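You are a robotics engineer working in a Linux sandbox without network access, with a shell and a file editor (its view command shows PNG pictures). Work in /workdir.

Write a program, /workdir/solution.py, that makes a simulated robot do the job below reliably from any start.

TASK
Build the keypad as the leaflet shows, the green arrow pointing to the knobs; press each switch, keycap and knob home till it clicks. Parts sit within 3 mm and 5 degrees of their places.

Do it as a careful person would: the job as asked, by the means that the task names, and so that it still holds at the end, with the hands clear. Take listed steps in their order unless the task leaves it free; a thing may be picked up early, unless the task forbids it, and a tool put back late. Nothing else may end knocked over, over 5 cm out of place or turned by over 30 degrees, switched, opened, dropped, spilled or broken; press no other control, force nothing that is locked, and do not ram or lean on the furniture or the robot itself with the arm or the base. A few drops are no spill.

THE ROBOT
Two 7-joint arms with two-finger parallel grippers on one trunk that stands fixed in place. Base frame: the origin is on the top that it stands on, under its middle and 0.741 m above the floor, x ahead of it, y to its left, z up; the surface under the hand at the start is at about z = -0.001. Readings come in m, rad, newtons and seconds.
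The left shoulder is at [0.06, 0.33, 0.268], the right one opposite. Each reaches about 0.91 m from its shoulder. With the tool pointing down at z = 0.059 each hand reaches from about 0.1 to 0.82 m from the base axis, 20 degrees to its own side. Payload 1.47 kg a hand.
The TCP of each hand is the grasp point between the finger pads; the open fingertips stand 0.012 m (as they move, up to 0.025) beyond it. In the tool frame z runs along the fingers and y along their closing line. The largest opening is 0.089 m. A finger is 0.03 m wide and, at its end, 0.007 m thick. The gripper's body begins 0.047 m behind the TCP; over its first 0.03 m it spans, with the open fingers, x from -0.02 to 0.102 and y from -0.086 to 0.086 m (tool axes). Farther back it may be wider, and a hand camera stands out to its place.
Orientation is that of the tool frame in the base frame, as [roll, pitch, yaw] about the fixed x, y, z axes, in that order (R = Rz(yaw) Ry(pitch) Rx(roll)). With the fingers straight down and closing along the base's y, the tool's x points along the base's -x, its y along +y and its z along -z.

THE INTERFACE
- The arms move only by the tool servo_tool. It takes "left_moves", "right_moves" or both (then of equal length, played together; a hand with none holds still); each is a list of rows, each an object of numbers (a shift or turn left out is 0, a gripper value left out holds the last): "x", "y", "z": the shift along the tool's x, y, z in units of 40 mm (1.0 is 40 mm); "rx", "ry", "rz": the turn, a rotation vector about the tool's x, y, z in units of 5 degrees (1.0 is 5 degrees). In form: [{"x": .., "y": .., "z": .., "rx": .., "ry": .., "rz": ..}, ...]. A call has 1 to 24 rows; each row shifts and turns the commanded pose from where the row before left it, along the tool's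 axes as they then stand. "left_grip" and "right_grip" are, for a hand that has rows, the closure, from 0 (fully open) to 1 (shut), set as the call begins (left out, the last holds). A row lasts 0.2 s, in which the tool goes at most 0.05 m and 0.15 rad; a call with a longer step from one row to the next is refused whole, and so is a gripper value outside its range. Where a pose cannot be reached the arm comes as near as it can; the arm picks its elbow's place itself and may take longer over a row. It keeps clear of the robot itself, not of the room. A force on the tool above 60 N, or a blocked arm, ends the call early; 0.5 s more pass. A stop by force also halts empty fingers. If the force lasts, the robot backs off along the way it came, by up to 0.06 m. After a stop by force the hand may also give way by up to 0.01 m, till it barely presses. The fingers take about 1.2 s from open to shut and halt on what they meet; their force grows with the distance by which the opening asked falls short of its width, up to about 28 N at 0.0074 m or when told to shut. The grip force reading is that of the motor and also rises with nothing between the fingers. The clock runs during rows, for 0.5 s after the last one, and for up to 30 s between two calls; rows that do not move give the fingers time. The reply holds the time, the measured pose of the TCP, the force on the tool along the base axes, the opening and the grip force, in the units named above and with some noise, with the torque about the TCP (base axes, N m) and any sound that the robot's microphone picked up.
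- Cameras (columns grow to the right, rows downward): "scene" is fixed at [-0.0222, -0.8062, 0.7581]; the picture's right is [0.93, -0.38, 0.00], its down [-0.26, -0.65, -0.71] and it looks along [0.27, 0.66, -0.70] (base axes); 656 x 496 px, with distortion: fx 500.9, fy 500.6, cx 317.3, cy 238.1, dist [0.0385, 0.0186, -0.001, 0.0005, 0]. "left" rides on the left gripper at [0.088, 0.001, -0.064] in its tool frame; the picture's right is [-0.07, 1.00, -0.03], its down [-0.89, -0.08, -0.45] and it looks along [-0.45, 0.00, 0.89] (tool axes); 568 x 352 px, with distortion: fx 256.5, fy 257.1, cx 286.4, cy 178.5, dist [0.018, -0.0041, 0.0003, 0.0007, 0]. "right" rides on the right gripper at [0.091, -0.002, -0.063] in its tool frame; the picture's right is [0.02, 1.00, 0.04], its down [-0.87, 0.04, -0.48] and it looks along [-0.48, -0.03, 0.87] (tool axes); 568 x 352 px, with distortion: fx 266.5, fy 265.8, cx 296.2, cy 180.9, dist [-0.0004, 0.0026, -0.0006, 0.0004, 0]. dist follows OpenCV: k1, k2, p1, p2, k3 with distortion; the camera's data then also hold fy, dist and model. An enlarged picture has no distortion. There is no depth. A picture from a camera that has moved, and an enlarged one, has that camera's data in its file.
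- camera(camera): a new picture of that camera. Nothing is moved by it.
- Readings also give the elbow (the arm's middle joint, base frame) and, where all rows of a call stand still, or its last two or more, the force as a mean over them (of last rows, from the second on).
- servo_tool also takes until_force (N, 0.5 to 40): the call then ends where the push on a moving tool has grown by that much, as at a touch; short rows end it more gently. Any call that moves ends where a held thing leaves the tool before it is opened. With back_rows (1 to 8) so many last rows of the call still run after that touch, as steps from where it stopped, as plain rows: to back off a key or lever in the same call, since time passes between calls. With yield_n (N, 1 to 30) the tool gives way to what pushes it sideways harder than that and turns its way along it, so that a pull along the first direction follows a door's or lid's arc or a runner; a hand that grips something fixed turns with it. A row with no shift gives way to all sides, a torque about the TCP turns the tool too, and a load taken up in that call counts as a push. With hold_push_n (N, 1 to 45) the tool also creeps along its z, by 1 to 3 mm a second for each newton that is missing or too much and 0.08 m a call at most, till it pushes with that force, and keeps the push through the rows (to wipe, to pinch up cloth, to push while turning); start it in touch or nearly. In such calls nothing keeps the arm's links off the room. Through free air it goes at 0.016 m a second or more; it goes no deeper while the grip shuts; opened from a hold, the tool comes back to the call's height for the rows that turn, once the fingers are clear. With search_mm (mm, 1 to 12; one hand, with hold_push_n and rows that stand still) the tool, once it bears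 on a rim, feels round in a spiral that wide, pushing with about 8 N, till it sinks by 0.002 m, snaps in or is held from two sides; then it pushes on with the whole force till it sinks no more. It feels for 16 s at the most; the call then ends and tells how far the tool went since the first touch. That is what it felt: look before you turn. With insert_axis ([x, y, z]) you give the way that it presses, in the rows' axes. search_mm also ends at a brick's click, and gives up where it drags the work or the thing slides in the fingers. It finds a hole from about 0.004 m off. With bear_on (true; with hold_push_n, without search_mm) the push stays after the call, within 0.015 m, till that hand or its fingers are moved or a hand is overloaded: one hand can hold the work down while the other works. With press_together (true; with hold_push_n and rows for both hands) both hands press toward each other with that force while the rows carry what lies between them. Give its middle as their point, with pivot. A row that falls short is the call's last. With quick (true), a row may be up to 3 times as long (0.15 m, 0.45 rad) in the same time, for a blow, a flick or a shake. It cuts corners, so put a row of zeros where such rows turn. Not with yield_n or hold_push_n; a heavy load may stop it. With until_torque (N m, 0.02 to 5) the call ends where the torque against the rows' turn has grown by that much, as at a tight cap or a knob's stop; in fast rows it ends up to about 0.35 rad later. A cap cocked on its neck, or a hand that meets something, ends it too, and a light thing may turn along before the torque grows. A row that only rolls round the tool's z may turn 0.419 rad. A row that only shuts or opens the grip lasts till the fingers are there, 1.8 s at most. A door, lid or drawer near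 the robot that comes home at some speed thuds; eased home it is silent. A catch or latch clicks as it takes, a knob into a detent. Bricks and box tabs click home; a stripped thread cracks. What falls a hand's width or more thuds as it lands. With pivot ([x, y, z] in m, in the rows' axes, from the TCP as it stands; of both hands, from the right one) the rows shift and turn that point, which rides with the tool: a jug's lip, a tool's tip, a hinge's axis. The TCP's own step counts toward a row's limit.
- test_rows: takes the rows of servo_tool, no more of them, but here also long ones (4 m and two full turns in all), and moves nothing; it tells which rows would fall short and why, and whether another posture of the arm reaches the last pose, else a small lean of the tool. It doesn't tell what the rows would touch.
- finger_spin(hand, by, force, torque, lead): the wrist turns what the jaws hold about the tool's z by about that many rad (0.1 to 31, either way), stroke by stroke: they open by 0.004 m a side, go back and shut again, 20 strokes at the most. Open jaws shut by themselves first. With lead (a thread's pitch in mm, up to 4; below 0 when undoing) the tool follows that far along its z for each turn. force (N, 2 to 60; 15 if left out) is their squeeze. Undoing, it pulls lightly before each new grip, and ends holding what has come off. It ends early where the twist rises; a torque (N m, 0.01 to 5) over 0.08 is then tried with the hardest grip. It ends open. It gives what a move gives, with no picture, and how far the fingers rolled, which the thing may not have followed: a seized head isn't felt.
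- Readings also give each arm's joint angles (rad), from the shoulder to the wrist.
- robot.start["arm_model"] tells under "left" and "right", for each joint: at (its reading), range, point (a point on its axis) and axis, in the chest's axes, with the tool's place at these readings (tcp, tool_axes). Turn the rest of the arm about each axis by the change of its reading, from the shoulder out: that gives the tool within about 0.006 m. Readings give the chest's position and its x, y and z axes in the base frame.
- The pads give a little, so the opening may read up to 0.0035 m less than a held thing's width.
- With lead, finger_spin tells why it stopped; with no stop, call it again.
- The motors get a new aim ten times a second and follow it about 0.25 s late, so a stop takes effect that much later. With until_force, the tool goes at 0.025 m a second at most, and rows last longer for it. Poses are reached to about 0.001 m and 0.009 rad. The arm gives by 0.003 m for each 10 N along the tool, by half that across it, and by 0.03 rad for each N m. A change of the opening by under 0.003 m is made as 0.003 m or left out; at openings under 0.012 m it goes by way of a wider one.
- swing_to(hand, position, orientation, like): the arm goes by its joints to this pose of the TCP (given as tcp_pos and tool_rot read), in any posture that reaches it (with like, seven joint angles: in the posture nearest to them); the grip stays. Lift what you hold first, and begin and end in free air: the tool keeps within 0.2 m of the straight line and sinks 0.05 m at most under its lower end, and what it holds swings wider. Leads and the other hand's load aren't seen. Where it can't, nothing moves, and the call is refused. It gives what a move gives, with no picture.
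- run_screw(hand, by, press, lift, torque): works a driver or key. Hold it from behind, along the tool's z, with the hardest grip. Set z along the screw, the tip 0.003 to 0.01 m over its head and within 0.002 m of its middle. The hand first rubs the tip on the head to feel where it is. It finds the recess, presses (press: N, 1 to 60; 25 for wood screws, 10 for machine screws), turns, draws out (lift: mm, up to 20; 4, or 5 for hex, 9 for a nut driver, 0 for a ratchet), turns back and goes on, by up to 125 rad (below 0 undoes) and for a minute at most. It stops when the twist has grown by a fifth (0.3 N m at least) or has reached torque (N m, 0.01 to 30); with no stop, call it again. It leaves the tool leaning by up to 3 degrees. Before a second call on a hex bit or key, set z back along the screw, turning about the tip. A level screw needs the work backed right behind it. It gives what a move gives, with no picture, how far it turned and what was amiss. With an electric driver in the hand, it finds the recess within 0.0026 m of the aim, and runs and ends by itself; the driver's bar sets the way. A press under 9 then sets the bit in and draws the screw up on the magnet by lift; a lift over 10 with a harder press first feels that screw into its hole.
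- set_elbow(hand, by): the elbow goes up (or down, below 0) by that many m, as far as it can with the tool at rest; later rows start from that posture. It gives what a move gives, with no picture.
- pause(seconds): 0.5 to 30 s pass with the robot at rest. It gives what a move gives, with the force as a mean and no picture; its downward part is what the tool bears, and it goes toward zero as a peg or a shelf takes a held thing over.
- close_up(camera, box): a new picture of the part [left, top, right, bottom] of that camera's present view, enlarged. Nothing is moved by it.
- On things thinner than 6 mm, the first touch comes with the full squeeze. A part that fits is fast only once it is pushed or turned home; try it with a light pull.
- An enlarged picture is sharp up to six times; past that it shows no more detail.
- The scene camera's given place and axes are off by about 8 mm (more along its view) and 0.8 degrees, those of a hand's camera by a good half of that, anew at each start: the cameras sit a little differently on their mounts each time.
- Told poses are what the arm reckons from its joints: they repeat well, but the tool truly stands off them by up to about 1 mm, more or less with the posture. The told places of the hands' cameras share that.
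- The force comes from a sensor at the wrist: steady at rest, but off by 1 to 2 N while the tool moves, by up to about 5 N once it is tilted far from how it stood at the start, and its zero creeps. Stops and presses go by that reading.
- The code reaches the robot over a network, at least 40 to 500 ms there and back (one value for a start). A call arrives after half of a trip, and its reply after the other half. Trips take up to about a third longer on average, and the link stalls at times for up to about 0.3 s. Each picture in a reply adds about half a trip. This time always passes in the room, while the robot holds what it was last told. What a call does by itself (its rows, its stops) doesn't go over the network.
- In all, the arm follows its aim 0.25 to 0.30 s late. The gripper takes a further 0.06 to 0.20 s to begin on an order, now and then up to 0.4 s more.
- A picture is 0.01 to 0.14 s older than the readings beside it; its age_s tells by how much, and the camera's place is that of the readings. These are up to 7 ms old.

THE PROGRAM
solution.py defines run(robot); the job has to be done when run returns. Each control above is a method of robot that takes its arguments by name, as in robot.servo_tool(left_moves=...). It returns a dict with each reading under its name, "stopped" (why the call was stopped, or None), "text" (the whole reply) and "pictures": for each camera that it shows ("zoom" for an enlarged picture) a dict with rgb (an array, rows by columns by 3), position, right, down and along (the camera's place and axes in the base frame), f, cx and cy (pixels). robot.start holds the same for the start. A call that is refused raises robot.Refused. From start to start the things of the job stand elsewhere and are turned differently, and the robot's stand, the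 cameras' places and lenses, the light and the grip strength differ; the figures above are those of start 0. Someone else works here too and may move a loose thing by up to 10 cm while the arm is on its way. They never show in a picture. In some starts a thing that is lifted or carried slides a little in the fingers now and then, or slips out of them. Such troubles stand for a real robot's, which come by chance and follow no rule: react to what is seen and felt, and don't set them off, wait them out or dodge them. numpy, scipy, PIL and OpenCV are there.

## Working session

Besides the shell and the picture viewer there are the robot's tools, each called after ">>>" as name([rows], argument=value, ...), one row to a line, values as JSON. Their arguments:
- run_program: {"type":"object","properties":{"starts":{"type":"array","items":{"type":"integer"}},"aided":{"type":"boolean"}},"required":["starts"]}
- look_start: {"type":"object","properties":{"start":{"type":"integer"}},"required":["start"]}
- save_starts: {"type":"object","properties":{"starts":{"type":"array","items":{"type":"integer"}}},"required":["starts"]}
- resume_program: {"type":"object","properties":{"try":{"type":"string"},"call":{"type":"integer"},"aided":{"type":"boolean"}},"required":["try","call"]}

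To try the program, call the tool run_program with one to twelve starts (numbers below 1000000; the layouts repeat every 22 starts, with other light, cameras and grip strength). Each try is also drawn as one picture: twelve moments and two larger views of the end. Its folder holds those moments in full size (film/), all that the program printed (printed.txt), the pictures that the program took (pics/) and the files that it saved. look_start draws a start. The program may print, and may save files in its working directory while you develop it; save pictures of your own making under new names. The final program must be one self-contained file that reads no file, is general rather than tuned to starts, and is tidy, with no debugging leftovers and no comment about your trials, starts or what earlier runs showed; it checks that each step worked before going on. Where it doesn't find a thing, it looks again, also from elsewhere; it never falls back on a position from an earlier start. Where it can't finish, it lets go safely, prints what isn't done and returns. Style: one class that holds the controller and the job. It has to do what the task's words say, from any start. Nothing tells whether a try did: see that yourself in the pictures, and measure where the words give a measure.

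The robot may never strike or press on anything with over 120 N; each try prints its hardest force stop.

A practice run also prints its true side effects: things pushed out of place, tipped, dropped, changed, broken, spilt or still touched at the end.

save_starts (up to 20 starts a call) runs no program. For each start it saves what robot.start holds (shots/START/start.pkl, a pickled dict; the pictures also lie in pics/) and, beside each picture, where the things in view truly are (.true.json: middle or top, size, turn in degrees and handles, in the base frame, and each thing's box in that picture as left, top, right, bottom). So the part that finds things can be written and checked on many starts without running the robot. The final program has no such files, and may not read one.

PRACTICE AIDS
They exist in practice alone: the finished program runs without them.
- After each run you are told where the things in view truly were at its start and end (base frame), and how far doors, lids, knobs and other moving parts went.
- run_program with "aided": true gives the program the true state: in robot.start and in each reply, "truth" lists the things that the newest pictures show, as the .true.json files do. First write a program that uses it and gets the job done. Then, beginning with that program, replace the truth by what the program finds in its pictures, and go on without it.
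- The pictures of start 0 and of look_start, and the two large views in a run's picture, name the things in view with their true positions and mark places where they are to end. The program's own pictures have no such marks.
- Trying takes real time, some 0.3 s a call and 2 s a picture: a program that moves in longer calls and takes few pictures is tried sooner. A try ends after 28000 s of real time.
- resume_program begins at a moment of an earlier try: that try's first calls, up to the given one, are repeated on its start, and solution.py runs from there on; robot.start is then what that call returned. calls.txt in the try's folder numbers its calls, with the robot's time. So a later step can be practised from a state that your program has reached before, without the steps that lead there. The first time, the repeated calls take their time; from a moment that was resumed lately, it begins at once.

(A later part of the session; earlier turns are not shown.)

View /workdir/view/a.png

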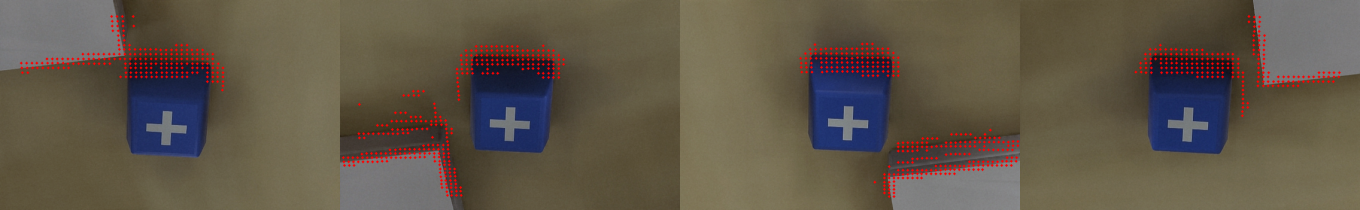

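```bash
cd /workdir && wc src/*.py && cat src/a_head.py src/b_leaflet.py src/c_shapes.py
```

```text
  131   643  5164 src/a_head.py
   64   403  3239 src/b_leaflet.py
  250  1670 12816 src/c_shapes.py
  200  1337  9926 src/d_find.py
  251  1719 12275 src/e_arm.py
  344  2239 19509 src/f_ctrl.py
  589  3547 31812 src/g_job.py
 1829 11558 94741 total
"""Builds the keypad: seven switches, then two rows of keycaps as the leaflet shows, then two knobs.

Lengths are in metres in the base frame. The shapes of the parts are given at nominal size and are
multiplied by the scale that is measured on the case.
"""
import contextlib
import itertools
from collections import Counter
from types import SimpleNamespace as Item

import cv2
import numpy as np
from scipy.optimize import least_squares, linear_sum_assignment
from scipy.spatial import ConvexHull
from scipy.spatial.distance import cdist
from scipy.spatial.transform import Rotation

MM = 0.001
UP = np.array([0.0, 0.0, 1.0])
HANDS = ("left", "right")
SQUARE = np.array([(-1.0, -1.0), (1.0, -1.0), (1.0, 1.0), (-1.0, 1.0)])

# The case, in its own frame: origin in the middle of the plate, x toward the knobs.
# The sockets are listed in the order in which the leaflet caps them.
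CASE_HALF = np.array([82, 50]) * MM
CASE_HEIGHT = 24 * MM
SOCKETS = np.array([(26 * k - 48.6, 22) for k in range(3)] + [(26 * k - 61.6, -24) for k in range(4)]) * MM
SHAFTS = np.array([(56, 22), (56, -24)]) * MM
SEATS = np.vstack([SOCKETS, SHAFTS])
COLOURS = ("red", "yellow", "green", "blue", "purple", "white", "black")
NEEDED = ("switch",) * len(SOCKETS) + COLOURS + ("knob",) * len(SHAFTS)


# ---------------------------------------------------------------- geometry and cameras

def turn(axis, angle):
    return Rotation.from_euler(axis, angle).as_matrix()


def wrap(angle, period=2 * np.pi):
    return (angle + period / 2) % period - period / 2


def norm(vectors):
    return np.linalg.norm(vectors, axis=-1)


def unit(vectors):
    return vectors / np.maximum(norm(vectors), 1e-12)[..., None]


def lifted(points, z):
    """Points of a plane at the height z."""
    points = np.asarray(points, float)[..., :2]
    return np.concatenate([points, np.full(points.shape[:-1] + (1,), z)], -1)


def make_view(picture, camera):
    """A picture with its camera's data; pixel centres lie on whole numbers."""
    axes = Rotation.from_matrix([picture["right"], picture["down"], picture["along"]]).as_matrix()
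    return Item(rgb=np.ascontiguousarray(picture["rgb"], np.float32), camera=camera, axes=axes, blinds=[],
                position=np.array(picture["position"], float),
                focal=np.array([picture["f"], picture.get("fy", picture["f"])], float),
                centre=np.array([picture["cx"], picture["cy"]], float) - 0.5,
                dist=np.array(picture.get("dist", np.zeros(5)), float))


def remounted(view, mount):
    """The view with its camera shifted by mount[:3] and turned by mount[3:], in its own axes."""
    return Item(**{**vars(view), "position": view.position + mount[:3] @ view.axes,
                   "axes": Rotation.from_rotvec(mount[3:]).as_matrix().T @ view.axes})


def distort(view, flat):
    k1, k2, p1, p2 = view.dist[:4]
    x, y = flat[..., 0], flat[..., 1]
    r2 = np.minimum(x * x + y * y, 3.0)
    gain = 1 + k1 * r2 + k2 * r2 * r2
    return np.stack([x * gain + 2 * p1 * x * y + p2 * (r2 + 2 * x * x),
                     y * gain + p1 * (r2 + 2 * y * y) + 2 * p2 * x * y], -1)


def project(view, points):
    local = (np.asarray(points) - view.position) @ view.axes.T
    return view.centre + view.focal * distort(view, local[..., :2] / np.maximum(local[..., 2:], 1e-3))


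def rays(view, pixels):
    seen = (np.asarray(pixels, float) - view.centre) / view.focal
    flat = seen
    for _ in range(6):
        flat = flat + seen - distort(view, flat)
    return unit(lifted(flat, 1.0) @ view.axes)


def on_level(view, pixels, z):
    """Where the rays through these pixels meet the level plane at z."""
    ray = rays(view, pixels)
    return view.position + ray * ((z - view.position[2]) / np.minimum(ray[..., 2:], -1e-3))


def in_picture(view, pixels, margin=0.0):
    size = np.array(view.rgb.shape[1::-1])
    return ((pixels >= margin) & (pixels <= size - 1 - margin)).all(-1)


def sample(image, pixels):
    """Bilinear samples of an image at an (n, m, 2) array of pixels."""
    return cv2.remap(image, np.ascontiguousarray(pixels, np.float32), None, cv2.INTER_LINEAR,
                     borderMode=cv2.BORDER_REPLICATE)


def dark_quads(grey, levels, min_area, opening):
    """Four-sided dark patches, corners clockwise in the picture, each listed once."""
    found = []
    for level in levels:
        mask = cv2.morphologyEx((grey < level).astype(np.uint8), cv2.MORPH_OPEN,
                                np.ones((opening, opening), np.uint8))
        for contour in cv2.findContours(mask, cv2.RETR_LIST, cv2.CHAIN_APPROX_NONE)[0]:
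            area = -cv2.contourArea(contour, True)
            if area < min_area:
                continue
            hull = cv2.convexHull(contour).astype(np.float32)
            if len(hull) < 4 or area < 0.85 * cv2.contourArea(hull):
                continue
            quad = cv2.approxPolyN(hull, 4).reshape(-1, 2)
            if len(quad) != 4 or area < 0.82 * cv2.contourArea(quad):
                continue
            if all(norm(quad[:, None] - known).min(1).max() > 1.5 for known in found):
                found.append(quad)
    return found


# ---------------------------------------------------------------- the leaflet

# Printed colours of the keys and knobs, relative to the grey of the printed case.
PRINTED = {"red": (1.25, 0.45, 0.45), "yellow": (1.3, 0.95, 0.3), "green": (0.45, 0.85, 0.5),
           "blue": (0.4, 0.6, 1.2), "purple": (0.8, 0.45, 1.1), "white": (1.3, 1.3, 1.3),
           "black": (0.45, 0.45, 0.45), "knob": (1.35, 0.95, 0.3)}
PANEL_HALF = np.array([0.07, 0.0427])
# The leaflet's frame: origin in the middle of its foot, x to the reader's right, y away from the reader.
PANEL_PLACE = np.array([0.121, 0.03, 0.056])
LEAFLET_SIZE = np.array([0.43, 0.2, 0.265])
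LEAFLET_LEAN = np.radians(60)


def read_panel(rgb, quad):
    """Reads a quad as the leaflet's plan of the keypad: (misfit, the colour of each socket, the plan's grey)."""
    plan = np.float32(SQUARE * CASE_HALF * (1, -1))
    to_picture = cv2.getPerspectiveTransform(plan, np.float32(quad))

    def colour(centres, offsets):
        pixels = cv2.perspectiveTransform(np.float32(centres[:, None] + offsets), to_picture)
        return np.median(sample(rgb, pixels).astype(float) + 1, axis=1)

    ring = np.vstack([SQUARE * 4.5, (SQUARE + np.roll(SQUARE, 1, 0)) * 2.7]) * MM
    bare = colour(np.array([(x, y) for x in (-65, -30, 0, 35, 70) for y in (-42, 0, 42)]) * MM, SQUARE * MM)
    grey = np.median(bare, axis=0)
    cost = norm(colour(SOCKETS, ring)[:, None] / grey - np.array([PRINTED[name] for name in COLOURS]))
    sockets, names = linear_sum_assignment(cost)
    misfit = (cost[sockets, names].mean() + 0.5 * norm(colour(SHAFTS, ring) / grey - PRINTED["knob"]).mean()
              + norm(bare / grey - 1).mean())
    return misfit, [COLOURS[k] for k in names], grey


def find_panel(view):
    """The best match for the leaflet's plan in a view, or None."""
    grey = cv2.GaussianBlur(cv2.cvtColor(view.rgb, cv2.COLOR_RGB2GRAY), (0, 0), 0.7)
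    best = None
    for quad in dark_quads(grey, 30 * 1.1 ** np.arange(21), 300, 5):
        for k in range(4):
            corners = np.roll(quad, k, 0)
            misfit, colours, plate = read_panel(view.rgb, corners)
            if misfit < (best.misfit if best else 0.7):
                best = Item(view=view, corners=corners, misfit=misfit, colours=colours, grey=plate)
    return best


def locate_leaflet(panels):
    """The leaflet's frame, from views of its plan."""
    def misses(x):
        axes = turn("z", x[3]) @ turn("x", x[4])
        corners = x[:3] + lifted(SQUARE * PANEL_HALF * (1, -1) * x[5], 0) @ axes.T
        terms = [(x[2] - PANEL_PLACE[2]) / 0.005, (x[4] - LEAFLET_LEAN) / 0.01, (x[5] - 1) / 0.025]
        for panel in panels:
            off = project(panel.view, corners) - panel.corners
            terms += [*(off - off.mean(0)).ravel(), *off.mean(0) / (0.02 * panel.view.focal)]
        return np.array(terms)

    middle = on_level(panels[0].view, panels[0].corners.mean(0), PANEL_PLACE[2])
    foot = on_level(panels[0].view, panels[0].corners[[3, 2]], 0.015)
    yaw = np.arctan2(*(foot[1] - foot[0])[1::-1])
    x = least_squares(misses, [*middle, yaw, LEAFLET_LEAN, 1.0], x_scale=0.01).x
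    axes = turn("z", x[3])
    return Item(origin=lifted(x[:3] - axes @ PANEL_PLACE, 0.0), axes=axes)


# ---------------------------------------------------------------- shapes
# A shape is a set of convex solids and of closed lines that show on them, with its origin in the middle
# of its foot. A body is a shape with a place, axes and a scale.

def circle(count=24):
    angles = np.arange(count) * 2 * np.pi / count
    return np.stack([np.cos(angles), np.sin(angles)], -1)


def cross(length, width):
    arm = np.array([(width, -width), (length, -width), (length, width)])
    return np.vstack([arm @ turn("z", k * np.pi / 2)[:2, :2].T for k in range(4)])


def diagonal(figure):
    return figure @ turn("z", np.pi / 4)[:2, :2]


def hull_of(corners):
    return Item(corners=corners, planes=np.unique(ConvexHull(corners).equations.round(7), axis=0))


def solid(section, *levels):
    """The hull of a section that is scaled anew at each level: pairs of (size, height) in mm."""
    return hull_of(np.vstack([lifted(section * size, z) for size, z in levels]) * MM)


def block(*corners):
    """The hull of boxes, each given by two opposite corners in mm."""
    return hull_of(np.array([corner for ends in zip(corners[::2], corners[1::2])
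                             for corner in itertools.product(*zip(*ends))]) * MM)


def shape(solids, *lines):
    """Lines are pairs of (figure, height) in mm."""
    return Item(solids=solids, lines=[lifted(figure, z) * MM for figure, z in lines],
                corners=np.vstack([one.corners for one in solids] or [np.zeros(3)]))


SYMBOLS = {"red": [circle() * 3.23], "yellow": [diagonal(SQUARE * 3.11)], "black": [SQUARE * 3.09],
           "green": [np.array([(4.54, 0), (-3.21, 4.12), (-3.21, -4.12)])], "blue": [cross(4.35, 1.04)],
           "purple": [diagonal(cross(5.05, 0.99))], "white": [circle() * 4.04, circle() * 2.6]}
CAP = solid(SQUARE, (9, 0), (9, 5.4), (7.3, 13.6))
KNOB = solid(circle(), (11.1, 0), (11.1, 15.8), (10.1, 17.1))
SHAPES = {
    **{colour: shape([CAP], *((figure, 13.8) for figure in figures)) for colour, figures in SYMBOLS.items()},
    "fallen cap": shape([CAP], (SQUARE * 9, 0)),
    "fallen knob": shape([KNOB], (circle() * 11.1, 0), (circle() * 3.2, 0), (circle() * 10.1, 17.1)),
    "switch": shape([solid(SQUARE, (5.7, 0), (6.9, 2.3), (6.9, 6.8)), solid(SQUARE, (7.83, 6.8), (7.83, 7.4)),
                     solid(SQUARE, (7.25, 7.4), (6.3, 13)), solid(SQUARE * (1.97, 0.6), (1, 13), (1, 16.8)),
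                     solid(SQUARE * (0.6, 1.97), (1, 13), (1, 16.8))]),
    "knob": shape([KNOB], (circle() * 10.1, 17.1)),
    "case": shape([solid(SQUARE * CASE_HALF / MM, (1, -CASE_HEIGHT / MM), (1, 0))], (SQUARE * CASE_HALF / MM, 0)),
    "plate": shape([], (SQUARE * CASE_HALF / MM, 0)),
    "hole": shape([], (SQUARE * 7.0, 0)),
    "shaft": shape([solid(circle(12), (3, 2), (3, 11.5), (2, 12.5))]),
    "finger": shape([block((-15.3, -0.2, -9), (15.3, 7.5, 24.8)), block((-12, 2, -14), (12, 14, 16)),
                     block((-10, 2, -18), (10, 19, -4), (-12, 1, -47), (12, 45, -42))])}
# A spot on each part's top (distance from the middle along the diagonals and height, in mm) and its tint.
TINTS = {"red": (5, 13.8, (1, 0.33, 0.38)), "yellow": (5, 13.8, (1, 0.82, 0.22)), "green": (5, 13.8, (0.5, 1, 0.55)),
         "blue": (5, 13.8, (0.28, 0.52, 1)), "purple": (5.6, 13.8, (0.66, 0.4, 1)), "white": (5, 13.8, (1, 1, 1)),
         "black": (5, 13.8, (1, 1, 1)), "switch": (0.3, 16.8, (1, 0.48, 0.3)), "knob": (4, 17.1, (1, 0.78, 0.3))}


def body(kind, place, axes, scale):
    return Item(kind=kind, shape=SHAPES[kind], place=np.array(place, float), axes=axes, scale=scale, tip=0)


def moved(thing, shift=0.0, spin=np.eye(3), about=None):
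    """A copy of the body, turned about a point (its own place if none is given) and shifted."""
    about = thing.place if about is None else about
    return Item(**{**vars(thing), "place": about + spin @ (thing.place - about) + shift, "axes": spin @ thing.axes})


def in_room(thing, points):
    return thing.place + thing.scale * np.asarray(points) @ thing.axes.T


def on_body(thing, points):
    return (points - thing.place) @ thing.axes / thing.scale


def yaw_of(thing):
    return np.arctan2(-thing.axes[0, 1], thing.axes[1, 1])


def fingers(tcp, axes, gap):
    return [body("finger", tcp + side * gap / 2 * axes[:, 1], axes * (side, side, 1), 1.0) for side in (1, -1)]


def hidden(eye, points, things):
    """Which points lie in or behind one of these bodies."""
    covered = np.zeros(len(points), bool)
    for thing in things:
        start, ends = on_body(thing, eye), on_body(thing, points)
        for planes in (one.planes for one in thing.shape.solids):
            rate = (ends - start) @ planes[:, :3].T + 1e-12
            crossing = -(planes[:, :3] @ start + planes[:, 3] + 0.03 * MM) / rate
            enters = np.where(rate < 0, crossing, 0).max(1)
            covered |= enters < np.minimum(np.where(rate > 0, crossing, 1).min(1), 1)
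    return covered


def edges_of(eye, things, spacing, blinds=()):
    """Points along the edges that show from the eye, with their directions and the index of their body."""
    segments, owners = [], []
    for index, thing in enumerate(things):
        loops = [in_room(thing, line) for line in thing.shape.lines]
        screen = Rotation.align_vectors([UP], [thing.place - eye])[0].as_matrix()
        for corners in (in_room(thing, one.corners) for one in thing.shape.solids):
            seen = (corners - eye) @ screen.T
            flat = np.float32(seen[:, :2] / np.maximum(seen[:, 2:], 1e-3))
            loops.append(corners[cv2.convexHull(flat, returnPoints=False).ravel()])
        segments += [np.stack([loop, np.roll(loop, -1, 0) - loop], 1) for loop in loops]
        owners += [index] * sum(map(len, loops))
    starts, runs = np.vstack(segments).transpose(1, 0, 2)
    ends = np.cumsum(norm(runs))
    marks = np.arange(spacing / 2, ends[-1], spacing)
    which = np.searchsorted(ends, marks)
    along = unit(runs)[which]
    points = starts[which] + runs[which] + along * (marks - ends[which])[:, None]
    shown = ~hidden(eye, points, [*things, *blinds])
    return Item(points=points[shown], along=along[shown], owner=np.array(owners)[which][shown])


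# ---------------------------------------------------------------- finding shapes in pictures

def tones(view):
    """The picture on a logarithmic scale, on which an edge is as strong in shadow as in light."""
    return np.log(view.rgb.astype(np.float32) + 12)


def plan_of(view, middle, half, cell):
    """The view's tones laid on the level plane through a point: rows run along y, columns along x."""
    steps = np.arange(-round(half / cell), round(half / cell) + 1) * cell
    points = middle + lifted(np.stack(np.meshgrid(steps, steps), -1), 0)
    pixels = project(view, points)
    blur = 0.4 * cell * view.focal[0] / norm(middle - view.position)
    return sample(cv2.GaussianBlur(tones(view), (0, 0), max(blur, 0.5)), pixels), points, in_picture(view, pixels)


def covered_cells(view, points):
    """Which cells of a plan lie behind one of the view's blinds."""
    return np.uint8(hidden(view.position, points.reshape(-1, 3), view.blinds).reshape(points.shape[:2]))


def edge_field(plan):
    """How clearly an edge runs through each cell, as a vector at twice the angle of its normal."""
    gx, gy = (cv2.Scharr(plan, -1, *order, scale=1 / 16) for order in ((1, 0), (0, 1)))
    field = np.dstack([(gx * gx - gy * gy).sum(2), 2 * (gx * gy).sum(2)])
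    return field / ((gx * gx + gy * gy).sum(2)[..., None] + 0.1 ** 2)


def search(view, guesses, span, cell, count=1, masked=False):
    """Slides each guess, a list of bodies, over the level about its place. Returns the best (score, bodies)."""
    middle = guesses[0][0].place
    eye = view.position
    stencils = []
    for things in guesses:
        edges = edges_of(eye, things, 1.5 * cell)
        flat, ahead = ((eye + (points - eye) * (middle[2] - eye[2]) / (points[:, 2:] - eye[2]) - middle)[:, :2]
                       for points in (edges.points, edges.points + 0.1 * MM * edges.along))
        angle = 2 * np.arctan2(*(ahead - flat).T[::-1])
        stencils.append(((flat / cell).round().astype(int), -np.stack([np.cos(angle), np.sin(angle)], -1)))
    reach = max(abs(cells).max() for cells, _ in stencils)
    slide = round(span / cell)
    plan, points, shown = plan_of(view, middle, (slide + reach) * cell, cell)
    if masked:
        shown &= cv2.dilate(covered_cells(view, points), np.ones((3, 3))) == 0
    field = np.float32(edge_field(plan) * shown[..., None])
    scores = []
    for cells, directions in stencils:
        stencil = np.zeros((2 * reach + 1, 2 * reach + 1, 2), np.float32)
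        np.add.at(stencil, (cells[:, 1] + reach, cells[:, 0] + reach), directions / len(cells))
        scores.append(cv2.matchTemplate(field, stencil, cv2.TM_CCORR))
    scores, found = np.array(scores), []
    for _ in range(count):
        k, row, column = np.unravel_index(scores.argmax(), scores.shape)
        shift = np.array([column - slide, row - slide, 0]) * cell
        found.append((scores.max(), [moved(thing, shift) for thing in guesses[k]]))
        scores[:, max(row - 8, 0):row + 9, max(column - 8, 0):column + 9] = -1
    return found


def match_edges(view, things, window, spacing):
    """Finds each edge point's counterpart in the picture, no farther off than the window."""
    edges = edges_of(view.position, things, spacing, view.blinds)
    pixels = project(view, edges.points)
    inside = in_picture(view, pixels, 4)
    points, pixels = edges.points[inside], pixels[inside]
    along = unit(project(view, points + 0.1 * MM * edges.along[inside]) - pixels)
    across = along[:, ::-1] * (1, -1)
    density = view.focal[0] / norm(things[0].place - view.position)
    reach = max(window * density, 1.5)
    offsets = np.arange(-np.ceil(2 * reach) - 3, np.ceil(2 * reach) + 4) / 2
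    gap = strength = np.zeros(0)
    if len(points):
        smooth = cv2.GaussianBlur(view.rgb, (0, 0), 0.7)
        lines = pixels[:, None] + offsets[:, None] * across[:, None]
        profile = np.mean([sample(smooth, lines + k * along[:, None]) for k in (-1.5, 0, 1.5)], axis=0)
        step = norm(profile[:, 4:] - profile[:, :-4])
        before, here, after = step[:, :-2], step[:, 1:-1], step[:, 2:]
        contrast = (here >= before) * (here > after) * here / (norm(profile[:, 3:-3]) + 30)
        merit = contrast / (contrast + 0.1) * (1 - 0.5 * (offsets[3:-3] / reach) ** 2)
        best = np.arange(len(points)), merit.argmax(1)
        gap = offsets[3:-3][best[1]] + 0.25 * np.clip((after - before) / (2 * here - after - before + 1e-6), -1, 1)[best]
        strength = contrast[best] ** 2 / (contrast[best] ** 2 + 0.035 ** 2)
    return Item(view=view, points=points, owner=edges.owner[inside], across=across, density=density,
                found=pixels + gap[:, None] * across, gap=gap, strength=strength)


def misses(match, points, view=None):
    """By how many pixels these points miss the edges that were found for them."""
    return ((project(view or match.view, points) - match.found) * match.across).sum(-1)


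def support(match):
    """For each edge point, how well the picture bears it out (0 to 1)."""
    return match.strength * (abs(match.gap) < max(0.3 * MM * match.density, 0.9))


LEVEL = np.eye(6)[[0, 1, 5]] * [[5 * MM], [5 * MM], [0.2]]


def refine(views, things, freedom=LEVEL, windows=(0.8, 0.5, 0.3), spacing=0.6 * MM):
    """Moves the bodies as one till their edges lie on those of the views. Returns them and the last matches.

    Each row of the freedom is a likely motion: a shift and a rotation vector.
    """
    for window in windows:
        matches = [match_edges(view, things, window * MM, spacing) for view in views]
        about = things[0].place

        def errors(motion):
            return np.concatenate([misses(match, match.points + motion[:3] + np.cross(motion[3:], match.points - about))
                                   for match in matches])

        now = errors(np.zeros(6))
        slopes = np.stack([(errors(0.01 * motion) - now) / 0.01 for motion in freedom], -1)
        strength = np.concatenate([match.strength for match in matches])
        spread = np.concatenate([np.full(len(match.gap), max(0.3 * window * MM * match.density, 0.4)) for match in matches])
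        amounts = np.zeros(len(freedom))
        for _ in range(8):
            weighted = slopes.T * strength / (spread ** 2 + (now + slopes @ amounts) ** 2) / 10
            amounts = np.linalg.solve(weighted @ slopes + np.eye(len(freedom)), -weighted @ now)
        motion = amounts @ freedom
        things = [moved(thing, motion[:3], Rotation.from_rotvec(motion[3:]).as_matrix(), about) for thing in things]
    return things, [match_edges(view, things, 0.5 * MM, spacing) for view in views]
```

```bash
cd /workdir && cat src/e_arm.py
```

```text
# ---------------------------------------------------------------- the arms
# A hand's pose is (x, y, z, yaw, tilt): the place of its fingertips, the direction in which its camera
# stands out, and how far the fingertips are swung to that side from pointing straight down.

SHOULDER = {"left": np.array([0.06, 0.33, 0.268]), "right": np.array([0.06, -0.33, 0.268])}
JOINT_SIGNS = {"left": np.array([-1, 1, -1, 1, -1, 1, -1]), "right": np.ones(7)}
UPPER_ARM = np.array([0.0525, 0.0, 0.293])
FOREARM = np.array([-0.0775, 0.0, 0.3425])
WRIST_OFFSET = 0.076
HAND_LENGTH = 0.247
FINGERTIP = 0.0245
FINGER_HALF = 0.015
FULL_OPENING = 0.0889
ARM_GIVE = np.array([0.15, 0.15, 0.35]) * MM  # for each newton
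JOINT_LIMITS = np.array([2.95, 1.9, 2.95, 3.13, 2.95, 3.0, 2.92])

# Balls that cover the right shoulder, upper arm, forearm, wrist and tool: x, y, z in the link's frame, and the radius.
# The left arm is the mirror image of the right.
LINK_BALLS = {link: np.array(balls) * MM for link, balls in {
    1: [(0, 74, 0, 57), (0, 60, 80, 60)],
    2: [(0, 0, 125, 65), (10, 0, 210, 56), (53, 0, 293, 60), (52, -65, 293, 55)],
    3: [(-60, -56, 60, 55), (-77, 0, 110, 54), (-74, 0, 180, 48), (-74, -4, 245, 50)],
    5: [(0, 20, 0, 45), (-8, -35, 0, 50), (-75, 0, 0, 47), (-72, 0, 60, 47)],
    6: [(-3, 0, -128, 47), (0, 12, -85, 40), (0, -12, -85, 40), (0, 40, -55, 23), (0, -40, -55, 23),
        (60, 0, -90, 17), (92, 0, -79, 19),
        (0, 22, -26, 21), (0, -22, -26, 21), (0, 11, 14, 19), (0, -11, 14, 19)]}.items()}
RADII = np.vstack(list(LINK_BALLS.values()))[:, 3]
# The index of the first ball of the elbow, the forearm, the wrist and the fingers.
ELBOW_BALL, FOREARM_BALL, WRIST_BALL, FINGER_BALL = 4, 6, 10, 21
# Rods that cover the trunk and the arms' pedestals: both ends and the radius.
RODS = np.array([(32, 0, 28, -59, 0, 274, 20), (-21, 0, 0, 0, 0, 35, 50), (40, 0, 90, -300, 0, 700, 15),
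                 *(rod for y in (330, -330) for rod in [(78, y, 60, 55, y, 178, 67), (60, y, 178, 60, y, 266, 67)])]) * MM


def other(hand):
    return HANDS[1 - HANDS.index(hand)]


def pose_at(place, z, yaw, tilt=0.0):
    return np.array([place[0], place[1], z, yaw, tilt])


def raised(pose, by):
    return pose + (0, 0, by, 0, 0)


def heading(yaw):
    return np.array([np.cos(yaw), np.sin(yaw), 0.0])


def low_pose(point, yaw, tilt, ahead):
    """The pose, tilted by so many degrees, whose fingertips reach down to a point's level so many mm ahead of it."""
    tilt = np.radians(tilt)
    return pose_at(point + ahead * MM * heading(yaw), point[2] + FINGER_HALF * abs(np.sin(tilt)), yaw, tilt)


def lowest_of(pose):
    """The level to which the fingertips reach down."""
    return pose[2] - FINGER_HALF * abs(np.sin(pose[4]))


def tool_frames(poses):
    """TCPs and tool axes of an array of poses."""
    poses = np.atleast_2d(poses)
    axes = turn("z", poses[:, [3]]) @ np.diag([1.0, -1.0, -1.0]) @ turn("y", poses[:, [4]])
    return poses[:, :3] - FINGERTIP * axes[:, :, 2], axes


def pose_of(tcp, axes):
    yaw = np.arctan2(axes[0, 1], -axes[1, 1])
    return np.array([*tcp + FINGERTIP * axes[:, 2], yaw, np.arctan2(axes[:, 2] @ heading(yaw), -axes[2, 2])])


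def held_by(part, tcp, axes):
    """The part in the frame of the tool."""
    return moved(part, -tcp, axes.T, tcp)


def poses_for(held, places, yaws):
    """The poses that stand a held part upright at these places and yaws."""
    tilt = np.arctan2(held.axes[0, 2], -held.axes[2, 2])
    (tcp,), (axes,) = tool_frames(pose_at((0, 0), 0, 0, tilt))
    carried = moved(held, tcp, axes, np.zeros(3))
    yaws = np.reshape(yaws, (-1, 1)) - yaw_of(carried)
    return np.hstack([places - turn("z", yaws) @ carried.place, yaws, np.full_like(yaws, tilt)])


def gaps_to(things, points):
    """A lower bound of each point's distance to the nearest of these bodies."""
    gaps = np.full(points.shape[:-1], np.inf)
    for thing in things:
        for planes in (one.planes for one in thing.shape.solids):
            gaps = np.minimum(gaps, (on_body(thing, points) @ planes[:, :3].T + planes[:, 3]).max(-1))
    return gaps


def finger_room(poses, opening, things):
    """How far the open fingers keep from these bodies at each pose."""
    outline = np.array([(x * half, side * (opening / 2 + y), FINGERTIP - back) for side in (1, -1)
                        for x in np.linspace(-1, 1, 9)
                        for half, y, back in np.array([(15, 0, 0), (15, 7.5, 0), (12, 14, 9), (10, 19, 28)]) * MM])
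    tcps, axes = tool_frames(poses)
    return gaps_to(things, tcps[:, None] + outline @ axes.transpose(0, 2, 1)).min(1)


def snagged(poses, opening, points):
    """How many of these points the open fingers would come down on at each pose."""
    tcps, axes = tool_frames(poses)
    x, y, z = np.moveaxis((points - tcps[:, None]) @ axes, -1, 0)
    return ((abs(x) < FINGER_HALF + MM) & (abs(abs(y) - opening / 2 - 5 * MM) < 9 * MM) & (z < FINGERTIP + MM)).sum(1)


def steps_along(path, length, angle):
    """Poses along a path, without its first, no farther apart than this length and angle."""
    steps = []
    for a, b in zip(path, path[1:]):
        swing = norm(b[3:] - a[3:])
        count = np.ceil(max((norm(b[:3] - a[:3]) + FINGERTIP * abs(b[4] - a[4])) / length, swing / angle, 1))
        steps.append(np.linspace(a, b, int(count) + 1)[1:])
    return np.vstack(steps)


def rows_through(frame, frames):
    """The rows that take the tool from one frame through the others."""
    rows = []
    for (tcp, axes), (next_tcp, next_axes) in zip([frame] + frames, frames):
        shift = (next_tcp - tcp) @ axes / 0.04
        spin = Rotation.from_matrix(axes.T @ next_axes).as_rotvec(degrees=True) / 5
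        rows.append(dict(zip(("x", "y", "z", "rx", "ry", "rz"), np.r_[shift, spin].round(6).tolist())))
    return rows


def arm_frames(hand, joints):
    """Origins and axes of the seven links, for an (n, 7) array of joint angles. The last is the tool's frame."""
    angles = np.atleast_2d(joints) * JOINT_SIGNS[hand]
    axes = list(itertools.accumulate((turn(a, angles[:, [k]]) for k, a in enumerate("zyzyzyz")), np.matmul))
    shoulder = np.tile(SHOULDER[hand], (len(angles), 1))
    elbow = shoulder + axes[2] @ UPPER_ARM
    wrist = elbow + axes[3] @ FOREARM
    tcp = wrist + axes[5] @ (-WRIST_OFFSET, 0.0, HAND_LENGTH)
    return [shoulder] * 3 + [elbow, wrist, wrist, tcp], axes[:6] + [axes[6] * (-1, -1, 1)]


def arm_balls(hand, joints):
    """Centres of the balls that cover the arm."""
    origins, axes = arm_frames(hand, joints)
    mirror = (1, JOINT_SIGNS[hand][0], 1)
    return np.concatenate([origins[link][:, None] + (balls[:, :3] * mirror) @ axes[link].transpose(0, 2, 1)
                           for link, balls in LINK_BALLS.items()], axis=1)


def tracked_joints(hand, joints, paths):
    """The postures in which the arm follows each path of poses, if it moves its joints as little as it can."""
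    joints = np.tile(joints, (len(paths), 1))
    postures = []
    for poses in paths.transpose(1, 0, 2):
        tcp, tool = tool_frames(poses)
        for _ in range(2):
            origins, axes = arm_frames(hand, joints)
            pivots = np.stack([link[:, :, 2 - k % 2] for k, link in enumerate(axes)], 1) * JOINT_SIGNS[hand][:, None]
            slopes = np.concatenate([np.cross(pivots, origins[6][:, None] - np.stack(origins, 1)), pivots], -1)
            error = np.hstack([tcp - origins[6], Rotation.from_matrix(tool @ axes[6].transpose(0, 2, 1)).as_rotvec()])
            pull = np.linalg.solve(slopes.transpose(0, 2, 1) @ slopes + 1e-5 * np.eye(6), error[..., None])
            joints = joints + (slopes @ pull)[..., 0]
        postures.append(joints)
    return np.stack(postures, 1)


def likely_joints(hand, poses):
    """The most upright posture for each pose, and how awkward it is (infinite where there is none)."""
    def angle_about(axis, a, b):
        return np.arctan2((np.cross(a, b) * axis).sum(-1), (a * b).sum(-1))

    upper, fore = norm(UPPER_ARM), norm(FOREARM)
    upper_kink, fore_kink = np.arcsin(UPPER_ARM[0] / upper), np.arcsin(-FOREARM[0] / fore)
    tcp, axes = tool_frames(poses)
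    x, y, z = axes.transpose(2, 0, 1)[:, :, None]
    root = tcp[:, None] - HAND_LENGTH * z - SHOULDER[hand]
    swivel = np.array([0, 0.2, -0.2, 0.5, -0.5, 0.9, -0.9, 1.3, -1.3, 1.7, -1.7])
    q7 = wrap(np.arctan2(-(root * y)[..., :2].sum(-1), (root * x)[..., :2].sum(-1)) + swivel)
    outward = np.cos(q7)[..., None] * x - np.sin(q7)[..., None] * y
    reach = root - WRIST_OFFSET * outward
    along, across = (reach * z).sum(-1), (reach * outward).sum(-1)
    cos_bend = (norm(reach) ** 2 - upper ** 2 - fore ** 2) / (2 * upper * fore)
    bend = np.arccos(np.clip(cos_bend, -1, 1))
    slant = np.arctan2(upper * np.sin(bend), fore + upper * np.cos(bend)) + fore_kink
    cos_wrist = norm(reach) * np.cos(slant) / np.hypot(along, across)
    q4 = bend + upper_kink + fore_kink
    q6 = np.arctan2(across, along) - np.arccos(np.clip(cos_wrist, -1, 1))
    forearm = np.sin(q6)[..., None] * outward + np.cos(q6)[..., None] * z
    hinge = unit(np.cross(reach, forearm))
    q5 = angle_about(forearm, hinge, np.cross(outward, z))
    arm = np.cos(q4)[..., None] * forearm - np.sin(q4)[..., None] * np.cross(hinge, forearm)
    side = np.where((np.cross(UP, arm) * hinge).sum(-1) < 0, -1, 1)
    q2 = side * np.arccos(np.clip(arm[..., 2], -1, 1))
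    q1 = np.arctan2(side * arm[..., 1], side * arm[..., 0])
    q3 = angle_about(arm, np.stack([-np.sin(q1), np.cos(q1), 0 * q1], -1), hinge)
    possible = (cos_bend < 0.99) & (abs(cos_wrist) < 1) & (q4 < JOINT_LIMITS[3]) & (abs(q7) < JOINT_LIMITS[6])
    awkward = np.where(possible, 2 * abs(hinge[..., 2]) + 0.5 * abs(swivel), np.inf)
    best = np.arange(len(tcp)), awkward.argmin(1)
    return np.stack([q1, q2, q3, q4, q5, q6, q7], -1)[best] * JOINT_SIGNS[hand], awkward[best]


def rods_gap(points):
    """Each point's distance to the fixed parts of the robot."""
    offsets, runs = points[..., None, :] - RODS[:, :3], RODS[:, 3:6] - RODS[:, :3]
    shares = np.clip((offsets * runs).sum(-1) / norm(runs) ** 2, 0, 1)
    return (norm(offsets - shares[..., None] * runs) - RODS[:, 6]).min(-1)


def body_gap(balls):
    """How far each posture keeps from the fixed parts of the robot, and its hand from its own shoulder."""
    own = norm(balls[:, WRIST_BALL:, None] - balls[:, None, :2]) - RADII[WRIST_BALL:, None] - RADII[:2]
    return np.minimum(own.min((1, 2)), (rods_gap(balls[:, ELBOW_BALL:]) - RADII[ELBOW_BALL:]).min(1))


def arms_gaps(balls, other_balls):
    """How far each ball of one arm's postures keeps from all the given postures of the other.

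    The robot doesn't keep its hands from each other by itself, so they count as nearer than they are.
    """
    reaches = RADII + RADII[:, None]
    reaches[WRIST_BALL:, WRIST_BALL:] += 0.03
    flat = balls.reshape(-1, 3)
    return np.min([(cdist(flat, one).reshape(-1, *reaches.shape) - reaches).min(2) for one in other_balls], axis=0)


def leaflet_gap(leaflet, points):
    """A lower bound of the distance to the leaflet and its stand."""
    x, y, z = np.moveaxis((points - leaflet.origin) @ leaflet.axes, -1, 0)
    front = z * np.cos(LEAFLET_LEAN) - y * np.sin(LEAFLET_LEAN)
    profile = np.max([front, z - LEAFLET_SIZE[2], y - LEAFLET_SIZE[1]], axis=0)
    side = abs(x) - LEAFLET_SIZE[0] / 2
    return np.where((side > 0) & (profile > 0), np.hypot(side, profile), np.maximum(side, profile))


def likely_walls(leaflet, free_balls):
    """Planes (normals, offsets) beyond which a wall may stand: behind the leaflet and at the table's ends.

    The leaflet may stand askew, so each wall is taken at three angles. None cuts where the arms are.
    """
    normals, offsets = [], []
    sides = [(0, 0.75, 0.3), (90, 0.25, 0.1), (180, 0.7, 0.18)]
    for (angle, distance, elbow_room), skew in itertools.product(sides, (-10, 0, 10)):
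        normal = leaflet.axes @ heading(np.radians(angle + skew))
        normals.append(normal)
        offsets.append(max(leaflet.origin @ normal + distance, (free_balls @ normal + RADII).max() + 0.01,
                           *(SHOULDER[hand] @ normal + elbow_room for hand in HANDS)))
    return np.array(normals), np.array(offsets)
```

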